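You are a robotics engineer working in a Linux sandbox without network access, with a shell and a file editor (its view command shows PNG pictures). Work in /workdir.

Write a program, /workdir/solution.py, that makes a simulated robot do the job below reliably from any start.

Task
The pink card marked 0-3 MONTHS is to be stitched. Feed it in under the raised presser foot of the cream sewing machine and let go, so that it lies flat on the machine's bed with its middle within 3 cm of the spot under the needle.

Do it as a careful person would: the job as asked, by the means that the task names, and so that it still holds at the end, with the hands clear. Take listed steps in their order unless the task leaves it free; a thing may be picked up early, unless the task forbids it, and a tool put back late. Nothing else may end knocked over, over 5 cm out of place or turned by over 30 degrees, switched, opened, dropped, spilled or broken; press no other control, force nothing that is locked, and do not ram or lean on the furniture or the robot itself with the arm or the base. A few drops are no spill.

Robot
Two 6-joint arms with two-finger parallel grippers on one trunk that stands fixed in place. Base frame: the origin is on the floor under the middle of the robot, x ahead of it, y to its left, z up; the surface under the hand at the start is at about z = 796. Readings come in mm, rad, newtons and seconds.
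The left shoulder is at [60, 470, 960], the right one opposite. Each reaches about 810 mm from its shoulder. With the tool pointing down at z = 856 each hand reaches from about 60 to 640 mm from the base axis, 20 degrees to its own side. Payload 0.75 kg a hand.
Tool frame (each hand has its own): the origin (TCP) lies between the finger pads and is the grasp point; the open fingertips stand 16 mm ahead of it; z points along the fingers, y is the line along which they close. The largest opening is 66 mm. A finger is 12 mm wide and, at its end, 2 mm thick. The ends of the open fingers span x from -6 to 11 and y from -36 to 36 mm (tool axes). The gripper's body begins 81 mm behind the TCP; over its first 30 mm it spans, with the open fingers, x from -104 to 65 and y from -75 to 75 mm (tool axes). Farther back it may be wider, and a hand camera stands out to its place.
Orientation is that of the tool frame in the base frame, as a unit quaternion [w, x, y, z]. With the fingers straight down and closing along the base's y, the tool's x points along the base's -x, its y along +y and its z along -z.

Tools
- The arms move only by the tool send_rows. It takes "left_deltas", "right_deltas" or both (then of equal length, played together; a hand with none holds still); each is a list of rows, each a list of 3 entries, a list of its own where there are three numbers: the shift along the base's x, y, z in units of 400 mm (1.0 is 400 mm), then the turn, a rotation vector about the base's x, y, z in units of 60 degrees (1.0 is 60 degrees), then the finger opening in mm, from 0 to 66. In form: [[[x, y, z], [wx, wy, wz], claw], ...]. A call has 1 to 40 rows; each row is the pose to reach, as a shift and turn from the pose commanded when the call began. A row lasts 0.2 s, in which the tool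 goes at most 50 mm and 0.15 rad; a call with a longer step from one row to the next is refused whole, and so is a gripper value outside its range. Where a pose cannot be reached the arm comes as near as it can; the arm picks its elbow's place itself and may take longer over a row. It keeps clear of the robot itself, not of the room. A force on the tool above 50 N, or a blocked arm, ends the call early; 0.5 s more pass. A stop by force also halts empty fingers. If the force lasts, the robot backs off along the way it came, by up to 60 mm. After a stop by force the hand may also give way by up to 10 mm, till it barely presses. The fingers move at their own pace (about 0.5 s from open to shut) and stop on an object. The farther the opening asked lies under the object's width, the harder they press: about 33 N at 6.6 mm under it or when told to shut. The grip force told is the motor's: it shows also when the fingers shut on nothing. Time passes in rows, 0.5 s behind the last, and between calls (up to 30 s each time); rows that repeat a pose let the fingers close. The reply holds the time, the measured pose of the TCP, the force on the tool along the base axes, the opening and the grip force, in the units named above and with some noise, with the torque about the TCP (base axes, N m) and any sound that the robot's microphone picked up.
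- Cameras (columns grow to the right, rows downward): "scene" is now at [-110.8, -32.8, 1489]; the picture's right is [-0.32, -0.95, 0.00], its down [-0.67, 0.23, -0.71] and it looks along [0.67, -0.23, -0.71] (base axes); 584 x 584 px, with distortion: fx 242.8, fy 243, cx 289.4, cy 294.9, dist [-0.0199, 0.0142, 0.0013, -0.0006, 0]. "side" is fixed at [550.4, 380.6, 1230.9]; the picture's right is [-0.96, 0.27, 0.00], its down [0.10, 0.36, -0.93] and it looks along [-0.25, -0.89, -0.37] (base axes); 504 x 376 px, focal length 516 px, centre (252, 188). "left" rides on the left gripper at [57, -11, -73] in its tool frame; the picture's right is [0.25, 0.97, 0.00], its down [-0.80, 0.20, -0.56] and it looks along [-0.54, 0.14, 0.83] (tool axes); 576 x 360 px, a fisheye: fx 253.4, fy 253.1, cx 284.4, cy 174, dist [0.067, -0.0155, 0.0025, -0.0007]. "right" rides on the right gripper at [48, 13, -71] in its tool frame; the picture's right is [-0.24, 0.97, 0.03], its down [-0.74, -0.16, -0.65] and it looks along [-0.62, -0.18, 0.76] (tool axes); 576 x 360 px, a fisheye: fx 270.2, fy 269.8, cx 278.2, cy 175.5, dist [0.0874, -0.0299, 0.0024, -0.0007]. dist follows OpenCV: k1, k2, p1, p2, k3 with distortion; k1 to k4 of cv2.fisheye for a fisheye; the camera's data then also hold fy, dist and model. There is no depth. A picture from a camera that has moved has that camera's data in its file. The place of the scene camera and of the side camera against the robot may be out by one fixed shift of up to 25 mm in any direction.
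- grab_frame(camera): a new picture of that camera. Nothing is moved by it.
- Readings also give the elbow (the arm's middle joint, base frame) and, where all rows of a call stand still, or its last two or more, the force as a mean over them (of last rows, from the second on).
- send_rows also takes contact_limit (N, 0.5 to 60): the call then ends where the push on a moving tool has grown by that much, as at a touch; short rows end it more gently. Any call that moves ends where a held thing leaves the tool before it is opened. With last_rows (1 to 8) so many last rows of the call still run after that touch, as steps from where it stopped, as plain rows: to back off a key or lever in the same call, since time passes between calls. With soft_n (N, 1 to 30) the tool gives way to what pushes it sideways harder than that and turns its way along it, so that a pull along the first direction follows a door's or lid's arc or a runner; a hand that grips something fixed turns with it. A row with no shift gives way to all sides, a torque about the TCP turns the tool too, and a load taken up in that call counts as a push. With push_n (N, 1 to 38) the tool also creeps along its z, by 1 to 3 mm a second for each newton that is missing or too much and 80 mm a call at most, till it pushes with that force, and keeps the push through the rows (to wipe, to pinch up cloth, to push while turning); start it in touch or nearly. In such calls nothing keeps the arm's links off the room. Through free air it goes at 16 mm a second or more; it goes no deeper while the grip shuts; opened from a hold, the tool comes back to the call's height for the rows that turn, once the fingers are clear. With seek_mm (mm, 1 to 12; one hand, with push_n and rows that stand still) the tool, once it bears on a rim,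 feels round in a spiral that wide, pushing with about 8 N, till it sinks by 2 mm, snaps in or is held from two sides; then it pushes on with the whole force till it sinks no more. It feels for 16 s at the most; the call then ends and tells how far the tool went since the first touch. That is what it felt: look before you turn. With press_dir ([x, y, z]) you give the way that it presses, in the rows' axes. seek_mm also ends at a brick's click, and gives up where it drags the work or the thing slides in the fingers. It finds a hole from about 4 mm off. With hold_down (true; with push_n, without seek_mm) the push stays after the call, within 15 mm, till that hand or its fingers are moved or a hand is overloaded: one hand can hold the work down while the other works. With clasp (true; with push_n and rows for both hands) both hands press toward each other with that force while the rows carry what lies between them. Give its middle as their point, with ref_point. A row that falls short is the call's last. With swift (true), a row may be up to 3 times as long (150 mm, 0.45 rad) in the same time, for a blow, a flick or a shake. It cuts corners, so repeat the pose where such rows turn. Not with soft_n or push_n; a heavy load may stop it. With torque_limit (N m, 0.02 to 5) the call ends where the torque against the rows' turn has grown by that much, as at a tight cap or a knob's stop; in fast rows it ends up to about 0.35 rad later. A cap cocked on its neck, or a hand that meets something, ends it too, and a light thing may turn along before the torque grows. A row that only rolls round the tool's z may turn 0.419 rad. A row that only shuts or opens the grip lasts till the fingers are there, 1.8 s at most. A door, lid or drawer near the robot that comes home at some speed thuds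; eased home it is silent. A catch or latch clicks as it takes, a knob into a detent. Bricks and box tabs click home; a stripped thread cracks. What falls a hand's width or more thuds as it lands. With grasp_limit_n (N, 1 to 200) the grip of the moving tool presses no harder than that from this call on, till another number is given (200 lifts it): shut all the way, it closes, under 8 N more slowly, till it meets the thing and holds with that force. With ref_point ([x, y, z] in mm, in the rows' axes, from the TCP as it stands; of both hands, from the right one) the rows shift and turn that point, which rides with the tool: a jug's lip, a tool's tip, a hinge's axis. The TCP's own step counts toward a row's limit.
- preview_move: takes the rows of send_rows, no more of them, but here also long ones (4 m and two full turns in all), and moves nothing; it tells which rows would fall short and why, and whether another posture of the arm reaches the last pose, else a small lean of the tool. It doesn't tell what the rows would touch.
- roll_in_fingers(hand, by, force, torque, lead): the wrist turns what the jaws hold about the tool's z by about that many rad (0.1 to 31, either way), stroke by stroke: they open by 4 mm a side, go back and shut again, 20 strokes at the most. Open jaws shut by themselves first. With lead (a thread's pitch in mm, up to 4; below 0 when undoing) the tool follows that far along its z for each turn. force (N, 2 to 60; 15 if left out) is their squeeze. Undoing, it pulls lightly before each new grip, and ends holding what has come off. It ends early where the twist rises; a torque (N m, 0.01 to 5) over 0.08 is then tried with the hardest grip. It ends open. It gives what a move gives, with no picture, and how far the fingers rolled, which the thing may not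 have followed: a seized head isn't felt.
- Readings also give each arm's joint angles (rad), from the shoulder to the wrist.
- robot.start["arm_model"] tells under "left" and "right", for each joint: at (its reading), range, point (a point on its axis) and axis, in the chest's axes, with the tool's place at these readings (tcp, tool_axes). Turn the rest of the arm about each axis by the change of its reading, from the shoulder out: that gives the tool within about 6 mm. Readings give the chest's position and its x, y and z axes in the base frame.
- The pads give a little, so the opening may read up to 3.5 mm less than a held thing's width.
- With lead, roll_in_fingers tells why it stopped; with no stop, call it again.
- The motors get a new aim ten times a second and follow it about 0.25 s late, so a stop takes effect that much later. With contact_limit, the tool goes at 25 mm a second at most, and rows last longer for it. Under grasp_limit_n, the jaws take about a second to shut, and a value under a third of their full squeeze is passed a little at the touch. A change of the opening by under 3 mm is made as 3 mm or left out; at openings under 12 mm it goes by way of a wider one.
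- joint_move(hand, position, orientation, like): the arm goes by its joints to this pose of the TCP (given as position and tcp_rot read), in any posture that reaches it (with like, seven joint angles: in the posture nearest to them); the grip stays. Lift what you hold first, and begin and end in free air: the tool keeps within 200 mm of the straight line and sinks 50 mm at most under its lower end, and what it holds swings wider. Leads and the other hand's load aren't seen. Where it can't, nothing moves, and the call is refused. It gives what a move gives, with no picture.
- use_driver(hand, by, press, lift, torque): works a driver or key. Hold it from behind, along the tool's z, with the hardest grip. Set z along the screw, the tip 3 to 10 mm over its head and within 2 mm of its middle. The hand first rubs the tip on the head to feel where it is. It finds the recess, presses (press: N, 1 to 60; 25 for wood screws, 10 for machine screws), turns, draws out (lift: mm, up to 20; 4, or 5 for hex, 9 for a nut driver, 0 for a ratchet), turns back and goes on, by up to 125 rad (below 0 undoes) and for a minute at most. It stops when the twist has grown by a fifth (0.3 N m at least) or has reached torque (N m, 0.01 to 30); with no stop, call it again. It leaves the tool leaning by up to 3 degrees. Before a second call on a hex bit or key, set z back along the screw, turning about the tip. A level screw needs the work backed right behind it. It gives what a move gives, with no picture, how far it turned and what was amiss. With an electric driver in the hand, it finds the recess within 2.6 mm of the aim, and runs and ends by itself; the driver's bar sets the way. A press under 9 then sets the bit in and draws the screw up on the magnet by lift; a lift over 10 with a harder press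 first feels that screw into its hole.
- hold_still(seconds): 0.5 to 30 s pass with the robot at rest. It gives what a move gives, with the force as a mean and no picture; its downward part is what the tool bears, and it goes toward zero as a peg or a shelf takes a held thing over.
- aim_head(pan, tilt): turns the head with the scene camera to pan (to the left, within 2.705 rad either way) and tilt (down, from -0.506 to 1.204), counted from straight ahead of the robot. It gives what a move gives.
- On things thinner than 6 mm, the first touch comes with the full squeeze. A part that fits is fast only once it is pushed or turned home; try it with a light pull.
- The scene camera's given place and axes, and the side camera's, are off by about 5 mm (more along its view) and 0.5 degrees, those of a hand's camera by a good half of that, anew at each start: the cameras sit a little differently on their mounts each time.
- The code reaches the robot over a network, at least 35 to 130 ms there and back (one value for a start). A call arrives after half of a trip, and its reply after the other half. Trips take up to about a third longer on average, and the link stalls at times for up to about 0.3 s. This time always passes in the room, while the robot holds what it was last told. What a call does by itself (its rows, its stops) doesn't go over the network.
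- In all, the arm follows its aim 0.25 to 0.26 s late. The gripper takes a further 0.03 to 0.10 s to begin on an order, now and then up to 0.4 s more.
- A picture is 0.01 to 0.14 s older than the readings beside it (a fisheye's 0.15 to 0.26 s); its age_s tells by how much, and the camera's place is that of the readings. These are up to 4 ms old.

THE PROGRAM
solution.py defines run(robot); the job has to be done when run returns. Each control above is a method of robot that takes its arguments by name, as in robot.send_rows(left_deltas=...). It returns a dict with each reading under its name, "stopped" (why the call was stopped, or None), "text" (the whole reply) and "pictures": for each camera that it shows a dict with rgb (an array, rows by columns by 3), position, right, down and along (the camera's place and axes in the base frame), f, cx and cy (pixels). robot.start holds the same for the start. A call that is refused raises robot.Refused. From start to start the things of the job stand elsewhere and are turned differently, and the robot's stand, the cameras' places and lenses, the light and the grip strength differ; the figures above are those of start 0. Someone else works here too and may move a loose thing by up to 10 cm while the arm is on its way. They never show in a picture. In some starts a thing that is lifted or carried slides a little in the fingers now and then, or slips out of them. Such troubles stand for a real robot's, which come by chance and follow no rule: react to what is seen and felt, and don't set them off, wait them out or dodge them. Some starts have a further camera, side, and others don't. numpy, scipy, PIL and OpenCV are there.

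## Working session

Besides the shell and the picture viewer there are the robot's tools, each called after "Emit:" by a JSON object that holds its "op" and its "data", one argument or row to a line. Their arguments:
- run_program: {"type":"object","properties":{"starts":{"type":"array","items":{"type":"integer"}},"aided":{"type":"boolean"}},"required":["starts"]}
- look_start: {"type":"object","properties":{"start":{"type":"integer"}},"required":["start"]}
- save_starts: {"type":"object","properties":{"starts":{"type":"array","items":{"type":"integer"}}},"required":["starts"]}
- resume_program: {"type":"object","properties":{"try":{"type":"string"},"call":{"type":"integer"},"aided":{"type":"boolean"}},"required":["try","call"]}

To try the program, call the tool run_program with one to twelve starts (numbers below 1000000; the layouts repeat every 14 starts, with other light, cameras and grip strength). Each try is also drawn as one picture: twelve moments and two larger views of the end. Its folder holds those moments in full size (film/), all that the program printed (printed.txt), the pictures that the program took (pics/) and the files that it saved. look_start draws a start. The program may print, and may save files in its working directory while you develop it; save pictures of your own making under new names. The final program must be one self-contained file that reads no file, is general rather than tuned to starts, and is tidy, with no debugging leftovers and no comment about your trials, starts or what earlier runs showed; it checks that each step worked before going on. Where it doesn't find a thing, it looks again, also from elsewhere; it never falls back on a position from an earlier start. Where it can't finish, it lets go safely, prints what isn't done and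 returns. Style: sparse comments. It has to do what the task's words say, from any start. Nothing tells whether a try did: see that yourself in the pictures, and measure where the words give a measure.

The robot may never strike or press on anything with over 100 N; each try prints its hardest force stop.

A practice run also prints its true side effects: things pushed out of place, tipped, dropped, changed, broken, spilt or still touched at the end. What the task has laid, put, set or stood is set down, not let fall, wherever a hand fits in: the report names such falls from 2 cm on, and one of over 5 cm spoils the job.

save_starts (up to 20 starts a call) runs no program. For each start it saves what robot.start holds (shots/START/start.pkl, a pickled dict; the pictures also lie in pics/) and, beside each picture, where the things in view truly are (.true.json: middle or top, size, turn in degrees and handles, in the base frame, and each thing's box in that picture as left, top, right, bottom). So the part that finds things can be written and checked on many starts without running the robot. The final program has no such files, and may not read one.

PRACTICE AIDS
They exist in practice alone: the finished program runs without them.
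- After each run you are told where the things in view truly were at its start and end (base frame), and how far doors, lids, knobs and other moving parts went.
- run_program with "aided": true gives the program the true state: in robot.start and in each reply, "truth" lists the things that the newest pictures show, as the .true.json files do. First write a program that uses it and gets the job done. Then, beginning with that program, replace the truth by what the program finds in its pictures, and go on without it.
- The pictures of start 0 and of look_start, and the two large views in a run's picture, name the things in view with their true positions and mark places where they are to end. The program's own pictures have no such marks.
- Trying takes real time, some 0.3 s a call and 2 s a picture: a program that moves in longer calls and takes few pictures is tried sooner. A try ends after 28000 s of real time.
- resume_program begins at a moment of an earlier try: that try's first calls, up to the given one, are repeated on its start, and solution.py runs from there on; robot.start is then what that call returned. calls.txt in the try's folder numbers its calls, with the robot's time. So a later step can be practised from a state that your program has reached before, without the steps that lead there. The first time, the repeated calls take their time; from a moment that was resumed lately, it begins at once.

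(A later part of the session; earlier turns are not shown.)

```bash
cd /workdir/dev; cat p3_arm.py p4_plan.py
```

```text
# ---------------------------------------------------------------- arms

UPPER, FORE, HAND, CRANK = 305.85, 300.0, 199.8, 0.196
TIP = 16.0
LOWEST = np.array([-1.7, -1.4, 0.42, -2.85, -1.72, -2.85])
HIGHEST = np.array([1.7, 1.16, 2.58, 2.85, 2.05, 2.85])
LEVEL_TOOL = np.array([[0.0, 0, 1], [0, 1, 0], [-1, 0, 0]])


def tool_axes(yaw, pitch, roll=0):
    """Fingers heading along yaw and dipped by pitch; at roll 0 they close sideways, at 90 up and down."""
    return Rotation.from_euler("ZYX", [yaw, pitch, roll], degrees=True).as_matrix() @ LEVEL_TOOL


def between(a, b, count):
    """So many poses along the straight way from pose a to pose b, without a."""
    turn = Rotation.from_matrix(b[1] @ a[1].T).as_rotvec(degrees=True)
    return [(a[0] + (b[0] - a[0]) * t, turn_by(turn * t) @ a[1]) for t in np.arange(1, count + 1) / count]


def rows_needed(a, b, step, turn=0.13):
    angle = Rotation.from_matrix(b[1] @ a[1].T).magnitude()
    return int(np.ceil(max(np.linalg.norm(b[0] - a[0]) / step, angle / turn, 1)))


def in_range(path):
    return (path > LOWEST).all() and (path < HIGHEST).all()


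def shaded(eye, sights, middles, radii):
    """Which lines of sight from the eye pass through one of the balls."""
    return (np.linalg.norm(np.cross(sights[:, None], middles - eye), axis=-1) < radii).any(1)


def cheapest(options, rate):
    """Of (cost, option) pairs, the (total, result) with the least cost plus rate(option)[0]."""
    best = (np.inf, None)
    for cost, option in sorted(options, key=lambda o: o[0]):
        if cost >= best[0]:
            break
        more, result = rate(option)
        if cost + more < best[0]:
            best = (cost + more, result)
    return best


class Arm:
    """One arm's model and motions. shift and twist say how far the hand truly is from its reading."""

    def __init__(self, robot, side, readings):
        self.robot, self.side, self.readings = robot, side, readings
        self.sign = 1 if side == "right" else -1
        self.senses = np.array([self.sign, 1, 1, self.sign, 1, self.sign])
        self.shoulder = np.add(readings["chest position"], readings["arm_model"][side]["point"][1])
        self.way_out, self.backward = [], np.zeros(6, bool)
        self.forget()

    def forget(self):
        self.shift, self.twist = np.zeros(3), np.eye(3)

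    def read_pose(self):
        w, x, y, z = self.readings[self.side + "_tcp_rot"]
        return np.array(self.readings[self.side + "_position"], float), Rotation.from_quat([x, y, z, w]).as_matrix()

    def pose(self):
        position, axes = self.read_pose()
        return position + self.shift, self.twist @ axes

    def width(self):
        return float(np.clip(self.readings[self.side + "_width"], 0, 66))

    def camera(self):
        point, axes = self.pose()
        return point + axes @ [52, 0, -72]

    def fit_error(self, view, rim, trust, corners, spread, thick=0.0):
        """The shift and turn of the hand that make its camera see the corners on this rim."""
        point = self.read_pose()[0]
        offset = corners.mean(0) - flat_box(view, rim, corners[0, 2])[0].origin
        return Outline(view, rim, trust, lambda x: point + (corners - x[:3] - point) @ turn_by(x[3:]),
                       [spread] * 3 + [3.5] * 3, thick, np.r_[offset, 0, 0, 0])

    def joints(self):
        angles = np.array(self.readings[self.side + "_joint angles"])
        return np.delete(angles, 2) * self.senses

    def chain(self, q):
        """Elbows, wrists, tool points and tool axes for rows of joint angles."""
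        upper = Rotation.from_euler("ZY", np.c_[q[:, 0], q[:, 1] + CRANK])
        fore = Rotation.from_euler("ZY", np.c_[q[:, 0], q[:, 1] + q[:, 2] - np.pi / 2])
        axes = (fore * Rotation.from_euler("XYX", q[:, 3:])).as_matrix() @ LEVEL_TOOL
        elbow = self.shoulder + upper.apply([0, 0, UPPER])
        wrist = elbow + fore.apply([FORE, 0, 0])
        return elbow, wrist, wrist + HAND * axes[:, :, 2], axes

    def solve(self, poses, after=None):
        """Joint angles for the poses, with the wrist bent one way throughout (as in after, if given), or None."""
        points, axes = np.array([p[0] for p in poses]), np.array([p[1] for p in poses])
        wrist = points - HAND * axes[:, :, 2] - self.shoulder
        cos = ((wrist ** 2).sum(1) - UPPER ** 2 - FORE ** 2) / (2 * UPPER * FORE)
        if np.abs(cos).max() >= 1:
            return None
        bend, waist = np.arccos(cos), np.arctan2(wrist[:, 1], wrist[:, 0])
        lean = np.arccos(unit(wrist)[:, 2]) - np.arctan2(FORE * np.sin(bend), UPPER + FORE * cos)
        m = Rotation.from_euler("ZY", np.c_[waist, lean + bend - np.pi / 2]).inv().as_matrix() @ axes @ LEVEL_TOOL.T
        paths = [np.c_[waist, lean - CRANK, bend + CRANK, np.arctan2(s * m[:, 1, 0], -s * m[:, 2, 0]),
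                       s * np.arccos(np.clip(m[:, 0, 0], -1, 1)), np.arctan2(s * m[:, 0, 1], s * m[:, 0, 2])]
                 for s in (1, -1)]
        if after is not None:
            return paths[int(after[4] < 0)]
        return min(paths, key=lambda path: np.abs(path[:, 3]).max() + 9 * (not in_range(path)))

    def balls(self, q, width):
        """The arm as balls: their middles for each row of q, their radii, and which are on the fingers."""
        fingers = [(x * a, y * (width / 2 + b), z, r) for x in (-1, 1) for y in (-1, 1)
                   for a, b, z, r in ((6, 4, 0, 5), (12, 10, -25, 10), (19, 13, -52, 13))]
        rail = [(x, y, -93, 17) for x in (-9, 9) for y in (-63, -38, 38, 63)]
        body = [(-82, -8, -126, 30), (-82, 8, -126, 30), (58, 12 * self.sign, -80, 17),
                (-5, 0, -116, 37), (0, 0, -160, 36), (0, 0, -200, 38)]
        tool = np.array(fingers + rail + body, float)
        elbow, wrist, point, axes = self.chain(q)
        links = [elbow + (wrist - elbow) * t for t in (0, 0.25, 0.45, 0.65, 0.83)]
        links += [elbow + (self.shoulder - elbow) * t for t in (0.2, 0.4, 0.6)]
        middles = np.concatenate([point[:, None] + tool[:, :3] @ axes.transpose(0, 2, 1), np.stack(links, 1)], 1)
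        radii = np.r_[tool[:, 3], [36.0] * len(links)]
        return middles, radii, np.arange(len(radii)) < len(fingers)

    def hides(self, view, pixels):
        middles, radii, _ = self.balls(self.joints()[None], self.width())
        return shaded(view.origin, view.rays(pixels), middles[0] + self.shift, radii + 8)

    def rate(self, poses, width, room, after=None, watched=None, fingers_free=True):
        """(cost, joint path) of going through the poses; watched are points the head should see at the end."""
        q = self.solve(poses, after)
        if q is None or not in_range(q) or np.abs(q[:, 4]).min() < 0.15 or (np.abs(np.diff(q, axis=0)) > 1.4).any():
            return np.inf, None
        middles, radii, fingers = self.balls(q, width)
        gaps = room.distance(middles) - radii
        gap = gaps[:, ~fingers].min()
        if gap < 7 or (fingers_free and gaps[:, fingers].min() < 1):
            return np.inf, None
        cost = (max(28 - gap, 0) / 7) ** 2 + 5 * max(0.8 - q[:, 2].min(), 0) + 8 * max(q[:, 2].max() - 2.35, 0)
        cost += 5 * max(0.3 - np.abs(q[:, 4]).min(), 0) + 5 * max(np.abs(q[:, 4]).max() - 1.45, 0)
        if watched is not None:
            cost += 4 * shaded(room.eye, unit(watched - room.eye), middles[-1], radii + 4).mean()
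        return cost, q

    def slack(self, q):
        """How much farther each joint trails its command when it turns backward than when it turns forward."""
        wrist = self.chain(q[None])[1][0] - self.shoulder
        return np.array([5, 8 + 0.072 * np.hypot(*wrist[:2]), 15, 4, 6, 4]) / 1000

    def play(self, path, width, **options):
        """Run along a joint path from its first row, taking up the slack of each joint that reverses."""
        at = path[0]
        aims, widths = [at - self.backward * self.slack(at)], []
        for q, w in zip(path[1:], np.broadcast_to(width, len(path) - 1)):
            moves = np.abs(q - at) > 0.002
            backward = np.where(moves, q < at, self.backward)
            if (backward != self.backward)[1:3].any():
                aims.append(at - backward * self.slack(at))
                widths.append(w)
            at, self.backward = np.where(moves, q, at), backward
            aims.append(at - backward * self.slack(at))
            widths.append(w)
        poses = list(zip(*self.chain(np.array(aims))[2:]))
        steps = [(*pose, float(w)) for a, b, w in zip(poses, poses[1:], widths)
                 for pose in between(a, b, rows_needed(a, b, 49, 0.148))]
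        for first in range(0, len(steps), 40):
            start = steps[first - 1] if first else poses[0]
            rows = [[((p - start[0]) / 400).tolist(),
                     (Rotation.from_matrix(axes @ start[1].T).as_rotvec(degrees=True) / 60).tolist(), w]
                    for p, axes, w in steps[first:first + 40]]
            self.call(self.robot.send_rows, **{self.side + "_deltas": rows}, **options)

    def call(self, control, **arguments):
        try:
            reply = control(**arguments)
        except self.robot.Refused as refusal:
            raise Setback(f"a move was refused: {refusal}") from refusal
        self.readings.update(reply)
        if reply["stopped"]:
            raise Setback(f"a move was stopped: {reply['stopped']}")

    def trace(self, poses, width, **options):
        """Go through the poses, one a row."""
        read = [(point - self.shift, self.twist.T @ axes) for point, axes in poses]
        path = self.solve([self.read_pose()] + read, self.joints())
        if path is None:
            raise Setback(f"a pose is out of the {self.side} arm's reach")
        self.play(path, width, **options)

    def follow(self, poses, width, step=25, **options):
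        """Go along straight lines through the poses."""
        path = [self.pose()]
        for pose in poses:
            path += between(path[-1], pose, rows_needed(path[-1], pose, step))
        self.trace(path[1:], width, **options)

    def reach(self, pose, width, step=25, within=2.5):
        """Go straight to the pose and make up for what the soft joints lag."""
        for _ in range(3):
            self.follow([pose], width, step)
            miss = np.linalg.norm(self.pose()[0] - pose[0])
            if miss < within:
                return
            if miss > 22:
                break
        if miss > 8:
            raise Setback(f"the {self.side} hand fell {miss:.0f} mm short")

    def set_fingers(self, widths):
        self.trace([self.pose()] * len(widths), widths)

    def press_down(self, pose, width):
        """Come in from above till the fingers bear on something, which they should at about this pose."""
        point, axes = pose
        self.way_out = [-60 * axes[:, 2]]
        self.follow([(point + 20 * UP - 30 * axes[:, 2], axes)], width)
        self.reach((point + 16 * UP, axes), width, step=12)
        self.way_out.insert(0, 32 * UP)
        for depth in (11, 21, 31):
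            self.follow([(point - depth * UP, axes)], width, step=4)
            if self.pose()[0][2] > point[2] - depth + 6:
                return
        raise Setback("the fingers found nothing to bear on")

    def back_out(self):
        """Leave the work by the shifts noted on the way in."""
        while self.way_out:
            point, axes = self.pose()
            self.follow([(point + self.way_out.pop(0), axes)], self.width(), step=20)

    def travel(self, goal, room, width=66):
        """Go by the joints to goal, through the way point that keeps best clear of the room."""
        self.forget()
        start, random = self.joints(), np.random.default_rng(0)
        if np.abs(goal - start).max() < 0.04:
            return

        def path_by(via, count):
            t = np.linspace(0, 1, count + 1)[:, None]
            return start + (goal - start) * t + 4 * t * (1 - t) * via

        ends = self.balls(np.array([start, goal]), width)[0]
        bulge = 0.15 * np.linalg.norm(ends[1] - ends[0], axis=1).max() * np.sin(np.linspace(0, np.pi, 31))

        def rate(via):
            q = path_by(via, 30)
            if (q < np.minimum(LOWEST, start) - 0.03).any() or (q > np.maximum(HIGHEST, start) + 0.03).any():
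                return np.inf, None
            middles, radii, _ = self.balls(q, width)
            gap = (room.distance(middles) - radii).min(1)
            wanted = np.minimum(np.linspace(gap[0], gap[-1], 31) + bulge, 70)
            spare = gap.min() - min(gap[0], gap[-1], 25)
            return np.mean((np.maximum(wanted - gap, 0) / 18) ** 2) - min(spare, 0), (via, spare)

        vias = [np.zeros(6)] + [random.normal([0, -0.3, 0, 0, 0, 0], [0.2, 0.25, 0.3, 0.1, 0.3, 0.3]) * size
                                for size in np.linspace(0.2, 1.5, 150)]
        _, found = cheapest([(2 * np.linalg.norm(via), via) for via in vias], rate)
        if found is None or found[1] < -15:
            raise Setback(f"no clear way for the {self.side} arm")
        for count in range(2, 120, 2):
            path = path_by(found[0], count)
            poses = list(zip(*self.chain(path)[2:]))
            if all(rows_needed(a, b, 40) == 1 for a, b in zip(poses, poses[1:])):
                break
        # Rows cannot take the wrist through its straight posture; that stretch is gone by the joints.
        straight = np.flatnonzero(np.abs(path[:, 4]) < 0.25)
        if np.abs(path[:, 4]).min() < 0.12:
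            if straight[0] > 0:
                self.play(path[:straight[0] + 1], width)
            self.turn_joints(path[straight[-1]])
            path = np.vstack([self.joints(), path[straight[-1] + 1:]])
        self.play(np.vstack([path, goal]), width)
        if np.abs(self.joints() - goal).max() > 0.25:
            raise Setback(f"the {self.side} arm did not get to its posture")

    def turn_joints(self, q):
        _, _, points, axes = self.chain(q[None])
        x, y, z, w = Rotation.from_matrix(axes[0]).as_quat().tolist()
        self.backward = q < self.joints()
        self.call(self.robot.joint_move, hand=self.side, position=points[0].tolist(), orientation=[w, x, y, z],
                  like=np.insert(q * self.senses, 2, 0).tolist())

    def rest_joints(self):
        return np.array([-0.75 * self.sign, -0.45, 1.45, 0.0, 1.85, 0.0])


# ---------------------------------------------------------------- the room and the plans

AIM = np.array([0.0, 8.0, 0.0])     # from the needle, a little toward the bed's open end
SHED_WIDTH = 22.0                   # the opening with which the card is let go


class Room:
    """What has been seen: bench, machine and other standing things, and the shared scale."""

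    def __init__(self, eye, scale, bench=None, machine=None, posts=()):
        self.eye, self.scale, self.bench, self.machine, self.posts = eye, scale, bench, machine, posts
        base = Place([0, 0, 0], 0)
        boxes = [(base, 1, [-220, -605, DECK_TOP - 60], [DECK_FRONT, 605, DECK_TOP]),
                 (base, 1, [-220, -70, DECK_TOP], [-70, 70, 1600])]
        boxes += [(base, 1, [0, y - 60, DECK_TOP], [120, y + 60, 985]) for y in (-470, 470)]
        if bench:
            boxes.append((bench, scale, [0, -1500, -37], [700, 1500, 0]))
            boxes.append((bench, scale, [35, -1500, -300], [700, 1500, 0]))
            boxes += [(post, scale, [-35, -35, 0], [35, 35, 135]) for post in posts]
        if machine:
            parts = [([-BED_FRONT, -295, -BED_HEIGHT], [92, BED_LEFT, 0]),      # bed
                     (HEAD_MIDDLE - HEAD, HEAD_MIDDLE + HEAD),
                     ([-55, -34, 105], [-35, 14, 160]),                         # tension dial
                     ([-65, 30, 105], [26, 64, 141]),                           # foot lever, with room to spare
                     ([-42, -295, 112], [58, 0, 232]),                          # arm
                     ([-70, -295, 0], [75, -175, 232]),                         # column
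                     ([-13, -10, 21], [22, 10, 27]),                            # presser foot
                     ([-4, -4, 21], [20, 4, 80])]                               # needle and bar
            boxes += [(machine, scale, low, high) for low, high in parts]
        self.boxes = [(Place(frame.world(np.add(high, low) / 2 * size), frame.yaw), np.subtract(high, low) / 2 * size)
                      for frame, size, low, high in boxes]

    def with_card(self, card):
        room = copy.copy(self)
        room.boxes = self.boxes + ([(card, np.r_[CARD * self.scale, 3])] if card else [])
        return room

    def distance(self, points):
        return np.min([box_distance(frame.local(points), half) for frame, half in self.boxes], 0)

    def inside_bed(self, points):
        """How far points lie inside the bed's sides."""
        u, v, _ = np.moveaxis(self.machine.local(points), -1, 0) / self.scale
        return np.min([u + BED_FRONT, 92 - u, BED_LEFT - v, v + 175], 0) * self.scale

    def from_foot(self, point):
        """How far a point lies from the presser foot, seen from above."""
        return box_distance(self.machine.local(point)[:2] / self.scale - [4.5, 0], [17.5, 10]) * self.scale

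    def inside_bench(self, point):
        return self.bench.local(point)[0]

    def inside_card(self, card, points):
        return -box_distance(card.local(points)[..., :2], CARD * self.scale)

    def on_bed(self, card):
        return card.origin[2] > self.machine.origin[2] - 10

    def card_rim(self, card):
        return card.world([(*(CARD * p * self.scale), 0) for p in itertools.product((-1, 0, 1), repeat=2) if any(p)])


def on_lower_tip(tip, axes, width):
    """The pose that has the lower finger's tip at this point."""
    return tip - axes @ [0, -width / 2, TIP], axes


def grasp_poses(room, card, tip, yaw, pitch):
    """The lower finger comes in under the overhang and tilts the card up while the jaws shut."""
    axes, ahead, slope = tool_axes(yaw, pitch, 90), turn_z(yaw)[:, 0], np.radians(pitch)
    beyond = ((room.card_rim(card) - tip) @ ahead).max()
    overlap = np.sum(room.inside_card(card, tip - np.arange(40)[:, None] * ahead) > 0)
    rises = np.linspace(-max(15, overlap * np.tan(slope) + 3), beyond * np.sin(slope) + 2, 12)
    tilts = np.arcsin(np.maximum(rises + overlap * np.sin(slope), 0) / (beyond + overlap))
    tips = tip + np.outer(rises, UP) + np.outer(1.15 * (beyond + overlap) * (1 - np.cos(tilts)), ahead)
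    widths = np.linspace(66, 0, 12).tolist()
    scoop = [on_lower_tip(point, axes, width) for point, width in zip(tips, widths)]
    return dict(card=card, yaw=yaw, held=Place(Place(tip, yaw).local(card.origin), card.yaw - yaw),
                look=(card.origin + axes @ [14, 62, -118], axes),
                high=(scoop[0][0] - 50 * ahead + 22 * UP, axes),
                low=(scoop[0][0] - 42 * ahead + 3 * UP, axes), scoop=scoop, widths=widths)


def feed_poses(room, held, yaw, short, pitch):
    """The card goes in under the foot, to so far short of the aim, and slides off the lower finger at this pitch.

    held is the card's place in a level frame at the fingertips that heads along the fingers."""
    machine, scale = room.machine, room.scale
    hand = Place([0, 0, 0], machine.yaw + yaw)
    ahead, middle = hand.axes[:, 0], hand.world(held.origin)
    card = Place(machine.world(AIM) - short * unit(middle), hand.yaw + held.yaw)
    tip, beyond = card.origin - middle, room.card_rim(held)[:, 0].max()
    axes = tool_axes(hand.yaw, min(np.degrees(np.arcsin(13 / beyond)), 15), 90)
    steep = tool_axes(hand.yaw, pitch, 90)
    return dict(card=card, yaw=yaw, tip=tip,
                look=(machine.world([PLATE_BEHIND * scale, 0, 82]) - 125 * scale * ahead + 14 * axes[:, 0], axes),
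                touch=on_lower_tip(machine.world(AIM) - 44 * scale * ahead + 2 * UP, tool_axes(hand.yaw, 25, 90), 0),
                before=on_lower_tip(tip + 25 * UP - (beyond - held.origin[0] + 45 * scale) * ahead, axes, CARD_THICK),
                fed=on_lower_tip(tip + 15 * UP, axes, CARD_THICK),
                opened=on_lower_tip(tip + 15 * UP, axes, SHED_WIDTH),
                tilted=on_lower_tip(tip + 6 * UP - 4 * ahead, steep, SHED_WIDTH),
                back=on_lower_tip(tip + 6 * UP - 70 * ahead, steep, SHED_WIDTH))


def carry_poses(room, grasp, feed):
    """Up and in over the bench, then across to above the pose before the foot."""
    inward, raised, before = room.bench.axes[:, 0], grasp["scoop"][-1], feed["before"]
    top = np.r_[(raised[0] + 35 * inward)[:2], before[0][2] + 8]
    return [(raised[0] + 20 * UP + 15 * inward, raised[1]), (top, tool_axes(grasp["yaw"], 12, 90)),
            (before[0] + 8 * UP, before[1])]


class Planner:
    """Picks among ways to do a step. With variety above 0 it also takes second-best ones."""

    def __init__(self, arms, room, variety):
        self.arms, self.room, self.variety = arms, room, variety
        self.random = np.random.default_rng(variety)

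    def choose(self, options, rate):
        return cheapest([(cost + 1.5 * self.variety * self.random.random(), option) for cost, option in options], rate)

    def look(self, card):
        """An arm and its joints for a look at the card from well above it, or None."""
        room = self.room
        options = [(abs(pitch - 60) / 15 + abs(turn) / 40 + (190 - away) / 40 + 4 * (arm.side == "left"),
                    (arm, tool_axes(heading(card.origin - arm.shoulder) + turn, pitch), away))
                   for arm, turn, pitch, away in itertools.product(self.arms, (-30, 0, 30), (45, 60, 75), (190, 150))]

        def rate(option):
            arm, axes, away = option
            pose = (card.origin + axes @ [0.25 * away, 0, -away], axes)
            cost, q = arm.rate([pose], 66, room, watched=room.card_rim(card))
            if q is None:
                return np.inf, None
            middles, radii, _ = arm.balls(q, 66)
            return cost + max(70 - (room.distance(middles) - radii).min(), 0) / 8, (arm, q[0])

        return self.choose(options, rate)[1]

    def press_spots(self, card, shift, grid, inside, ample):
        """(cost, spot, part of the shift) for the spots of the card that stay supported while it is drawn along."""
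        for (u, v), share in itertools.product(grid, (1, 0.85, 0.7, 0.55, 0.4, 0.25)):
            spot, part = card.world([u * self.room.scale, v * self.room.scale, CARD_THICK / 2]), share * shift
            support = min(inside(spot), inside(spot + part))
            if support >= 13:
                yield 18 * (1 - share) + (u / 50) ** 2 + (v / 22) ** 2 + max(ample - support, 0) / 5, spot, part

    def bench_presses(self, arm, card, shift):
        """On the bench the shut fingertips press; the steeper they stand, the better they grip."""
        grid = itertools.product((-40, -25, -12, 0, 12, 25, 40), (-14, 0, 14))
        ahead = heading(card.origin + shift / 2 - arm.shoulder)
        leans = [(abs(turn) / 60 + (80 - pitch) / 9, tool_axes(ahead + turn, pitch),
                  tool_axes(ahead + turn, np.clip(pitch, 48, 66)))
                 for turn in (-40, -20, 0, 20, 40) for pitch in (36, 43, 50, 58, 66, 73, 80)]
        for cost, spot, part in self.press_spots(card, shift, grid, self.room.inside_bench, 32):
            cost += max((spot - card.origin) @ unit(shift), 0) / 15
            for more, axes, looking in leans:
                yield cost + more, dict(arm=arm, look=(card.origin + looking @ [12, 0, -110], looking),
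                                        press=(spot - axes @ [6, 0, TIP], axes), width=0, shift=part)

    def bed_presses(self, arm, card, shift):
        """Under the machine's head the upper finger's pad presses, while the lower finger hangs beside the bed."""
        room, grid = self.room, itertools.product(range(-50, 51, 5), range(-27, 28, 6))
        leans = [(abs(pitch - 45) / 10 + (wrap(yaw, 90) / 30) ** 2, tool_axes(room.machine.yaw + yaw, pitch, 90))
                 for yaw in range(-105, 46, 15) for pitch in (38, 45, 52)]
        lower_tips = np.array([[axes @ [x, -66, 0] for x in (-7, 7)] for _, axes in leans])
        for cost, spot, part in self.press_spots(card, shift, grid, room.inside_bed, 20):
            clear = room.inside_bed(np.hstack([lower_tips, lower_tips + part]) + spot).max(1) < -8
            for more, axes in itertools.compress(leans, clear):
                yield cost + more, dict(arm=arm, look=(spot + axes @ [22, -15, -115], axes),
                                        press=(spot - axes @ [0, 33, TIP], axes), width=66, shift=part)

    def slide(self, card, shift):
        """How to press on the card and draw it by shift, or by a part of it; or None."""
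        presses = self.bed_presses if self.room.on_bed(card) else self.bench_presses
        options = [(cost + 3 * (arm.side == "left"), plan) for arm in self.arms
                   if np.linalg.norm(card.origin - arm.shoulder) < 860 for cost, plan in presses(arm, card, shift)]

        def rate(plan):
            (press, axes), part = plan["press"], plan["shift"]
            points = [press + 16 * UP, press, press + part / 2, press + part + 30 * UP, press + part]
            cost, q = plan["arm"].rate([plan["look"]] + [(point, axes) for point in points], plan["width"], self.room,
                                       watched=self.room.card_rim(card) + part)
            return cost, q is not None and dict(plan, joints=q[0])

        return self.choose(options, rate)[1]

    def feed(self, held, near=None, after=None):
        """(cost, feed) for laying the held card under the foot, with the hand heading near the given yaw."""
        room, options = self.room, []
        yaws = range(-90, 51, 10) if near is None else range(near - 20, near + 21, 10)
        for yaw, short, pitch in itertools.product(yaws, (-4, 1, 6, 11), (34, 28, 23)):
            cost = (short + 4) / 5 + (34 - pitch) / 6 + (0 if near is None else abs(yaw - near) / 5)
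            options.append((cost, (yaw, short, pitch)))

        def rate(option):
            feed = feed_poses(room, held, *option)
            gap = room.from_foot(feed["tip"])
            if gap < 14:
                return np.inf, None
            lifted = (feed["touch"][0] + 30 * UP, feed["touch"][1])
            poses = [feed["before"], feed["look"], lifted]
            poses += [feed[name] for name in ("touch", "opened", "tilted", "back", "before")]
            cost, q = self.arms[0].rate(poses, SHED_WIDTH, room, after, fingers_free=False,
                                        watched=room.card_rim(feed["card"]) + feed["before"][0] - feed["fed"][0])
            return cost + max(22 - gap, 0) / 3, q is not None and dict(feed, joints=q[1])

        return self.choose(options, rate)

    def grips(self, card):
        """(cost, fingertips' place, turn) of the grips on what overhangs the bench's edge."""
        room = self.room
        for turn, across in itertools.product(range(-40, 71, 10), (0, -11, 11, -24, 24)):
            clear = room.inside_bench(card.origin) + 10 + 4 * abs(np.sin(np.radians(turn)))
            tips = card.origin + np.array([[-clear - out, across, 0] for out in range(0, 60, 2)]) @ room.bench.axes.T
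            depths = room.inside_card(card, tips)
            first = np.argmax(depths <= 26)
            if depths[first] >= 11:
                yield max(23 - depths[first], 0) / 2 + (turn / 50) ** 2 + abs(across) / 20, tips[first], turn

    def take(self, cards):
        """Of (cost, card place) pairs, the best one with a grasp and a feed to go with it, or None."""
        arm, room, feeds = self.arms[0], self.room, {}
        options = [(base + cost + (pitch - 10) / 7, (card, tip, room.bench.yaw + turn, pitch))
                   for base, card in cards for cost, tip, turn in self.grips(card) for pitch in (10, 15, 20, 26, 33)]

        def rate(option):
            grasp = grasp_poses(room, *option)
            held, scoop = grasp["held"], grasp["scoop"]
            cost, q = arm.rate([grasp["look"], grasp["high"], grasp["low"], scoop[0]], 66, room)
            if q is None:
                return np.inf, None
            key = (*np.round(held.origin / 4), round(held.yaw), q[-1, 4] > 0)
            if key not in feeds:
                feeds[key] = self.feed(held, after=q[-1])
            feed_cost, feed = feeds[key]
            if feed is None:
                return np.inf, None
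            stops = scoop[-1:] + carry_poses(room, grasp, feed)
            way = stops[:1] + [p for a, b in zip(stops, stops[1:]) for p in between(a, b, rows_needed(a, b, 30, 0.2))]
            carry_cost, carried = arm.rate(way, 3, room, after=q[-1])
            if carried is None or min(room.distance(in_fingers(p, room.card_rim(held))).min() for p in way[2:]) < 6:
                return np.inf, None
            return cost + feed_cost + carry_cost / 2, dict(grasp, joints=q[0], feed=feed)

        return self.choose(options, rate)[1]

    def edge_places(self, card):
        """(cost, place) for the places along the bench's edge to which the card could be drawn."""
        room = self.room
        for (cost, stay), along in itertools.product(((0, 20), (4, 14)), range(-240, 601, 40)):
            place = Place(card.origin + room.bench.axes @ [stay - room.inside_bench(card.origin), along, 0], card.yaw)
            if along <= 0 or room.machine.local(place.origin)[1] < 455 * room.scale:
                yield cost + abs(along) / 50, place
```

```bash
cd /workdir/dev; cat p5_job.py tail.py
```

```text
# ---------------------------------------------------------------- the job

HEAD_AIMS = [(-0.3, 0.75), (-0.55, 0.7), (0.1, 0.7), (-0.3, 0.95), (-0.9, 0.75), (0.6, 0.75)]


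class Job:
    def __init__(self, robot):
        self.robot, self.readings = robot, dict(robot.start)
        self.arms = [Arm(robot, side, self.readings) for side in ("right", "left")]
        self.room = Room(np.array(robot.start["pictures"]["scene"]["position"], float), 1.0)
        self.eye_shift, self.surveyed, self.card = np.zeros(3), False, None
        self.setbacks = self.strokes = 0

    def planner(self):
        return Planner(self.arms, self.room, self.setbacks)

    def view(self, camera="scene"):
        view = View(self.robot.grab_frame(camera=camera)["pictures"][camera])
        return view.moved(self.eye_shift) if camera == "scene" else view

    def park(self, arm):
        arm.back_out()
        rest = arm.rest_joints()
        if self.room.machine is None:
            arm.travel(np.r_[arm.joints()[0], rest[1:]], self.room)
        arm.travel(rest, self.room.with_card(self.card))

    def clear_hands(self):
        for arm in self.arms:
            self.park(arm)

    def bring(self, arm, joints):
        self.park(self.arms[arm is self.arms[0]])
        arm.back_out()
        arm.travel(joints, self.room.with_card(self.card))

    def map_room(self, view, z, scale, near):
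        """Find the card near this place at height z, the bench's edge and the machine; True if all are there."""
        cards = [card for fit, card, _ in find_cards(view, z, scale)
                 if fit.score > 0.75 and np.linalg.norm(card.origin - near) < 150 and has_print(view, card, scale)]
        bench = cards and find_bench(view, cards[0])
        machine = bench and find_machine(view, bench, scale)
        if not machine or machine.local(cards[0].origin)[0] > 200:
            return False
        self.room = Room(view.origin, scale, bench, machine, find_posts(view, bench, machine, scale))
        self.card = cards[0]
        return True

    def first_map(self):
        """Look round till card, bench and machine are in one picture, which is returned."""
        for pan, tilt in HEAD_AIMS[self.setbacks % 2:]:
            self.robot.aim_head(pan=pan, tilt=tilt)
            view, tried = self.view(), []
            for _, card, size in find_cards(view, 860, 1.06, free_size=True):
                if sum(np.linalg.norm(card.origin - place) < 50 for place in tried) < 2:
                    tried.append(card.origin)
                    ratio = size / (view.origin[2] - 860)
                    scale = ratio * view.origin[2] / (1 + BENCH_HEIGHT * ratio)
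                    if self.map_room(view, BENCH_HEIGHT * scale, scale, card.origin):
                        return view
        raise Setback("the card, the bench's edge and the sewing machine were not all found")

    def survey(self):
        """Map the room with the head, then tie that map to the arms by a hand's look at the card."""
        view = self.first_map()
        plan = self.planner().look(self.card)
        if plan is None:
            raise Setback("the card is out of reach")
        arm, card = plan[0], self.card.origin
        self.look_at_card(*plan)
        shift, z, scale = reconcile(view.origin, card, self.room.scale, -arm.shift, card - arm.camera())
        if not self.map_room(view.moved(shift), z, scale, card):
            raise Setback("the head's and the hand's pictures do not agree")
        self.eye_shift, self.surveyed = self.eye_shift + shift, True

    def see_card(self, view):
        """The outline and place of the card as the head sees it lie on the bench or the bed, or None."""
        room, found = self.room, []
        for frame in (room.bench, room.machine):
            for fit, card, _ in find_cards(view, frame.origin[2] + CARD_THICK / 2, room.scale, guess=self.card):
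                if (room.inside_bed(card.origin) > -8) != (frame is room.machine):
                    continue
                if frame is room.machine or np.linalg.norm(card.origin - self.card.origin) < 130:
                    least = 0.4
                else:
                    least = 0.75 if -20 < room.inside_bench(card.origin) < 400 * room.scale else np.inf
                if fit.score > least:
                    found.append((fit, card))
        return max(found, key=lambda f: f[0].score, default=None)

    def locate_card(self):
        room = self.room
        for aim in [None] + HEAD_AIMS[1:] + HEAD_AIMS[:1]:
            if aim:
                self.robot.aim_head(pan=aim[0], tilt=aim[1])
            view = self.view()
            seen = self.see_card(view)
            if seen:
                self.card, posts = seen[1], find_posts(view, room.bench, room.machine, room.scale)
                self.room = Room(room.eye, room.scale, room.bench, room.machine, posts or room.posts)
                return
        raise Setback("the card is not seen lying flat on the bench or the bed")

    def check_card(self):
        """Make sure that what the head sees of the card is still within its outline."""
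        view = self.view()
        seen = self.see_card(view)
        if seen:
            rim = view.on_level(seen[0].rim, self.card.origin[2])
            if np.mean(self.room.inside_card(self.card, rim) < -8) > 0.12:
                self.card = seen[1]
                raise Setback("the card has been moved")

    def look_at_card(self, arm, joints):
        self.bring(arm, joints)
        self.gauge_on_card(arm)
        self.check_card()

    def gauge_on_card(self, arm):
        """Learn from the hand's camera how the hand stands to the card."""
        view, card, scale = self.view(arm.side), self.card, self.room.scale
        spread = 10 if self.surveyed else 20

        def fits(contour):
            box, length, _ = flat_box(view, contour, card.origin[2])
            return np.linalg.norm(box.origin - card.origin) < 200 and 50 < length < 300

        fits = [arm.fit_error(view, *rim, card.world(rectangle(CARD * scale)), spread, CARD_THICK)
                for rim in pink_rims(view, fits)]
        fit = max(fits, key=lambda f: f.score, default=None)
        if fit is None or fit.score < 0.55:
            raise Setback("the hand's camera does not show the card")
        if np.linalg.norm(fit.x[:3]) > 3.5 * spread or np.linalg.norm(fit.x[3:]) > 12:
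            raise Setback("the card is no longer where it was seen")
        arm.shift, arm.twist = fit.x[:3], turn_by(fit.x[3:])

    def gauge_on_plate(self, arm):
        """Learn from the hand's camera how the hand stands to the needle plate."""
        view, machine, scale = self.view(arm.side), self.room.machine, self.room.scale
        view.rgb = cv2.morphologyEx(view.rgb, cv2.MORPH_CLOSE, cv2.getStructuringElement(cv2.MORPH_ELLIPSE, (9, 9)))
        point, fits = arm.read_pose()[0], []
        for rise in (-16, -8, 0, 8, 16):
            level = Place(machine.origin + rise * UP, machine.yaw)
            contrast, seen = find_plate(view, level, scale, 45, range(-9, 10, 3))
            rim = plate_rim(view, seen, scale, 7.0)
            for _ in range(2):
                if contrast < 0.3 or len(rim) < 30:
                    break
                fit = arm.fit_error(view, rim, 1.0, plate_corners(machine, scale), 10)
                rim = plate_rim(view.moved(fit.x[:3], fit.x[3:], point), machine, scale, 3.0)
            else:
                if fit.score > 0.4 and np.linalg.norm(fit.x[:3]) < 38 and np.linalg.norm(fit.x[3:]) < 12:
                    fits.append(fit)
        if not fits:
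            raise Setback("the hand's camera does not show the needle plate where it was seen")
        fit = max(fits, key=lambda f: f.score - np.linalg.norm(f.x[:3]) / 200)
        arm.shift, arm.twist = fit.x[:3], turn_by(fit.x[3:])

    def gauge_at_machine(self, arm, feed):
        """The hand's shift and twist at the machine, from a look at the plate and a touch on the bed."""
        self.bring(arm, feed["joints"])
        self.gauge_on_plate(arm)
        arm.set_fingers([0])
        arm.press_down(feed["touch"], 0)
        (point, axes), expected = arm.pose(), feed["touch"]
        arm.shift = arm.shift + UP * (expected[0] - point + TIP * (expected[1] - axes)[:, 2])
        arm.back_out()
        return arm.shift, arm.twist

    def slide(self, shift):
        """Press on the card with a fingertip and draw it along."""
        plan = self.planner().slide(self.card, shift)
        if plan is None:
            raise Setback("no hand can press on the card where it lies")
        arm, width = plan["arm"], plan["width"]
        self.look_at_card(arm, plan["joints"])
        arm.set_fingers([width])
        arm.press_down(plan["press"], width)
        self.check_card()
        point, axes = arm.pose()
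        self.strokes += 1
        arm.follow([(point + plan["shift"], axes)], width, step=10, push_n=3, press_dir=[0, 0, -1])
        self.card = Place(self.card.origin + (arm.pose()[0] - point) * [1, 1, 0], self.card.yaw)
        arm.back_out()

    def scoop(self, arm, grasp):
        """Take the overhanging end of the card by its faces."""
        high, low, poses = grasp["high"], grasp["low"], grasp["scoop"]
        arm.follow([high], 66)
        arm.way_out = [high[0] - poses[0][0]]
        arm.reach(low, 66, step=12)
        self.check_card()
        arm.way_out = [low[0] - poses[0][0], high[0] - low[0]]
        arm.reach(poses[0], 66, step=10)
        self.check_card()
        arm.trace(poses[1:] + poses[-1:] * 2, grasp["widths"][1:] + [0, 0])

    def put_back(self, arm, grasp, way):
        """Retrace the way and lay the card down where it was taken."""
        poses = grasp["scoop"]
        arm.follow(way[::-1], 0, step=15)
        arm.reach(poses[-1], 0, step=8)
        arm.trace(poses[::-1], grasp["widths"][::-1])
        arm.way_out = [grasp["low"][0] - poses[0][0], grasp["high"][0] - grasp["low"][0]]

    def holds_card(self, arm):
        return 0.6 < arm.width() < 8 or pink_at_fingers(self.view(arm.side), arm.read_pose())

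    def see_held(self, arm, held):
        """The card's place in the fingers, as far as the head can see it."""
        if not self.holds_card(arm):
            raise Setback("the card is not in the fingers")
        return find_held(self.view(), arm, held, self.room.scale) or held

    def take_and_feed(self, grasp):
        arm, feed, held = self.arms[0], grasp["feed"], grasp["held"]
        at_machine = self.gauge_at_machine(arm, feed)
        self.look_at_card(arm, grasp["joints"])
        at_bench = arm.shift, arm.twist
        self.scoop(arm, grasp)
        self.strokes, arm.way_out = 0, []
        *way, over = carry_poses(self.room, grasp, feed)
        try:
            arm.follow(way, 0, step=15)
            held = self.see_held(arm, held)
            arm.shift, arm.twist = at_machine
            arm.reach(over, 0, step=20, within=5)
            way.append(over)
            held = self.see_held(arm, held)
            feed = self.planner().feed(held, feed["yaw"], arm.joints())[1] or feed
            arm.reach(feed["before"], 0, step=12)
            arm.way_out = [feed["before"][0] - feed["fed"][0]]
            arm.reach(feed["fed"], 0, step=10, within=4)
        except Setback:
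            if self.holds_card(arm):
                arm.shift, arm.twist = at_bench
                self.put_back(arm, grasp, way)
            raise
        self.let_go(arm, feed)

    def let_go(self, arm, feed):
        """Open, tilt the lower finger into a ramp and draw it out from under the card."""
        poses = between(arm.pose(), feed["opened"], 3)
        arm.trace(poses + poses[-1:], [9, 16, SHED_WIDTH, SHED_WIDTH])
        self.card = feed["card"]
        arm.trace(between(arm.pose(), feed["tilted"], 8), SHED_WIDTH)
        arm.follow([feed["back"]], SHED_WIDTH, step=12)
        arm.way_out = [40 * UP]
        arm.back_out()

    def off_needle(self):
        return np.linalg.norm(self.room.machine.local(self.card.origin)[:2])

    def step(self):
        """Do whatever the card's place calls for next; True when the job is done."""
        self.clear_hands()
        if self.surveyed:
            self.locate_card()
        else:
            self.survey()
        card, planner = self.card, self.planner()
        if self.room.on_bed(card):
            shift = (self.room.machine.world(AIM) - card.origin) * [1, 1, 0]
            if np.linalg.norm(shift) <= min(14 + 2 * (self.strokes + self.setbacks), 18):
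                return True
            self.slide(shift)
            return False
        grasp = planner.take([(0, card)] + [(1.5 + self.strokes + c, place) for c, place in planner.edge_places(card)])
        if grasp is None:
            raise Setback("there is no place at the bench's edge from which the card can be fed")
        if grasp["card"] is card:
            self.take_and_feed(grasp)
        else:
            self.slide(grasp["card"].origin - card.origin)
        return False


def run(robot):
    job = Job(robot)
    for _ in range(12):
        try:
            if job.step():
                print(f"Done: the card lies on the bed, its middle {job.off_needle():.0f} mm from the needle.")
                return
            job.setbacks = 0
        except Setback as setback:
            print(f"Setback: {setback}.")
            job.setbacks += 1
            if job.setbacks > 6:
                break
    try:
        job.clear_hands()
    except Setback as setback:
        print(f"The hands could not be cleared: {setback}.")
    print("Not done: the card does not lie under the needle.")


# ================= dev tail
import pickle, time, functools, traceback
np.set_printoptions(precision=1, suppress=True, linewidth=200)
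LOG = []
TRUTH = {}
class Spy:
    def __init__(s, r):
        s.r = r; s.start = r.start; s.Refused = r.Refused; s.last = r.start; s.n = 0; s.note(r.start)
    def note(s, rep):
        for t in rep.get('truth') or []:
            if isinstance(t, dict): TRUTH[t['name']] = t
        if 'right_position' in rep: s.last = rep
        return rep
    def send_rows(s, **k):
        h = 'right' if 'right_deltas' in k else 'left'; rows = k[h + '_deltas']; p0 = np.array(s.last[h + '_position'])
        rep = s.note(s.r.send_rows(**k)); s.n += 1
        s.rows = len(rows)
        return rep
    def joint_move(s, **k):
        s.n += 1; print('   #%d joint_move' % s.n, np.round(k['like'], 2).tolist()); return s.note(s.r.joint_move(**k))
    def aim_head(s, **k):
        s.n += 1; return s.note(s.r.aim_head(**k))
    def hold_still(s, **k):
        s.n += 1; return s.note(s.r.hold_still(**k))
    def grab_frame(s, camera):
        rep = s.note(s.r.grab_frame(camera=camera)); s.n += 1
        c = TRUTH.get('store card')
        print('   #%d pic %s [%d]' % (s.n, camera, len(LOG)), c and (c['centre'], c['yaw'], c['tilt']))
        j = JOB[0]
        fl = lambda p: p and (p.origin, p.yaw)
        LOG.append(dict(cam=camera, pic=rep['pictures'][camera], state={k: v for k, v in s.last.items() if k != 'pictures'}, T=dict(TRUTH), eye_shift=j.eye_shift, scale=j.room.scale, bench=fl(j.room.bench), machine=fl(j.room.machine), card=fl(j.card), by=traceback.extract_stack()[-3].name, err=[(a.shift, a.twist) for a in j.arms]))
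        return rep
def show(v):
    if isinstance(v, Place): return 'P(%s %.1f)' % (v.origin, v.yaw)
    if isinstance(v, Outline): return 'O(%s sc%.2f %s)' % (v.x, v.score, v.sides)
    if isinstance(v, Arm): return v.side
    if isinstance(v, np.ndarray) and v.shape == (3, 3): return 'R%s' % Rotation.from_matrix(v @ LEVEL_TOOL.T).as_euler('ZYX', degrees=True)
    if isinstance(v, (tuple, list)): return '(' + ' '.join(show(x) for x in v) + ')'
    if isinstance(v, dict): return '{' + ' '.join('%s=%s' % (k, show(x[0] if k == 'scoop' else x)) for k, x in v.items() if k not in 'look before opened fed back touch high low widths'.split()) + '}'
    if isinstance(v, float): return '%.3f' % v
    return str(v)
def spy(owner, name, before=False, label=None):
    f = owner[name] if isinstance(owner, dict) else getattr(owner, name)
    @functools.wraps(f)
    def g(*a, **k):
        if before: print('>', name, show(a[1:])[:60])
        t = time.process_time(); r = f(*a, **k)
        if not before: print(' ', label or name, '%.1fs' % (time.process_time() - t), show(r))
        return r
    owner.__setitem__(name, g) if isinstance(owner, dict) else setattr(owner, name, g)
for n in 'reconcile find_held find_bench find_machine find_posts plan_look plan_slide plan_take'.split():
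    if n in globals(): spy(globals(), n)
spy(Job, 'see_card'); spy(Job, 'gauge_at_machine')
for n in ('look', 'slide', 'take'): spy(Planner, n, label='plan_' + n)
_pf = Planner.feed
def pf(s, held, near=None, after=None):
    r = _pf(s, held, near, after)
    if near is not None: print('  refeed', show(r))
    return r
Planner.feed = pf
_hc = Job.holds_card
def hc(s, arm):
    print('  holds', arm.width(), pink_at_fingers(s.view(arm.side), arm.read_pose())); return _hc(s, arm)
Job.holds_card = hc
FITS = []
_fe = Arm.fit_error
def fe(s, *a, **k):
    FITS.append(_fe(s, *a, **k)); return FITS[-1]
Arm.fit_error = fe
def wrap_gauge(name):
    f = getattr(Job, name)
    def g(s, *a, **k):
        FITS.clear()
        try: return f(s, *a, **k)
        finally: print(' ', name, len(FITS), FITS and show(max(FITS, key=lambda f: f.score)))
    setattr(Job, name, g)
wrap_gauge('gauge_on_card'); wrap_gauge('gauge_on_plate')
_play = Arm.play
FILM = FILM_CAMS
def play(s, path, width, **k):
    p0 = s.read_pose()[0]; goal = s.chain(path[-1:])[2][0]
    try: _play(s, path, width, **k)
    finally:
        r = s.readings; h = s.side; names = [f.name for f in traceback.extract_stack()]
        print('   #%d t%.1f %s %s n%d' % (s.robot.n, r['t'], h[0], [n for n in names if hasattr(Arm, n)][0], s.robot.rows), goal - p0, 'miss', s.read_pose()[0] - goal, 'at', s.read_pose()[0], 'w', r[h + '_width'], 'F', np.array(r[h + '_force']).round(), r['stopped'] or '', *[l for l in r['text'].split('\n') if 'sound' in l or 'hear' in l or 'reach' in l])
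        if 'take_and_feed' in names and 'travel' not in names:
            for c in FILM:
                if c in s.robot.start['pictures']: s.robot.grab_frame(c)
Arm.play = play
for n in 'step slide take_and_feed first_look'.split():
    if hasattr(Job, n): spy(Job, n, True)
JOB = []
_init = Job.__init__
def _i(s, r): JOB[:] = [s]; _init(s, r)
Job.__init__ = _i
_run = run
def run(robot):
    import sys, io, contextlib
    buf = io.StringIO()
    try:
        with contextlib.redirect_stdout(buf): _run(Spy(robot))
    finally:
        open('trace.txt', 'w').write(buf.getvalue())
        print(' '.join(l.split()[1] if l[0] == '>' else l for l in buf.getvalue().split('\n') if l and l[0] != ' ' and not l.startswith('> step')))
        for l in LOG: l['pic'] = dict(l['pic'], rgb=cv2.imencode('.png', np.asarray(l['pic']['rgb'], np.uint8))[1])
        pickle.dump(LOG, open('log.pkl', 'wb'))
```

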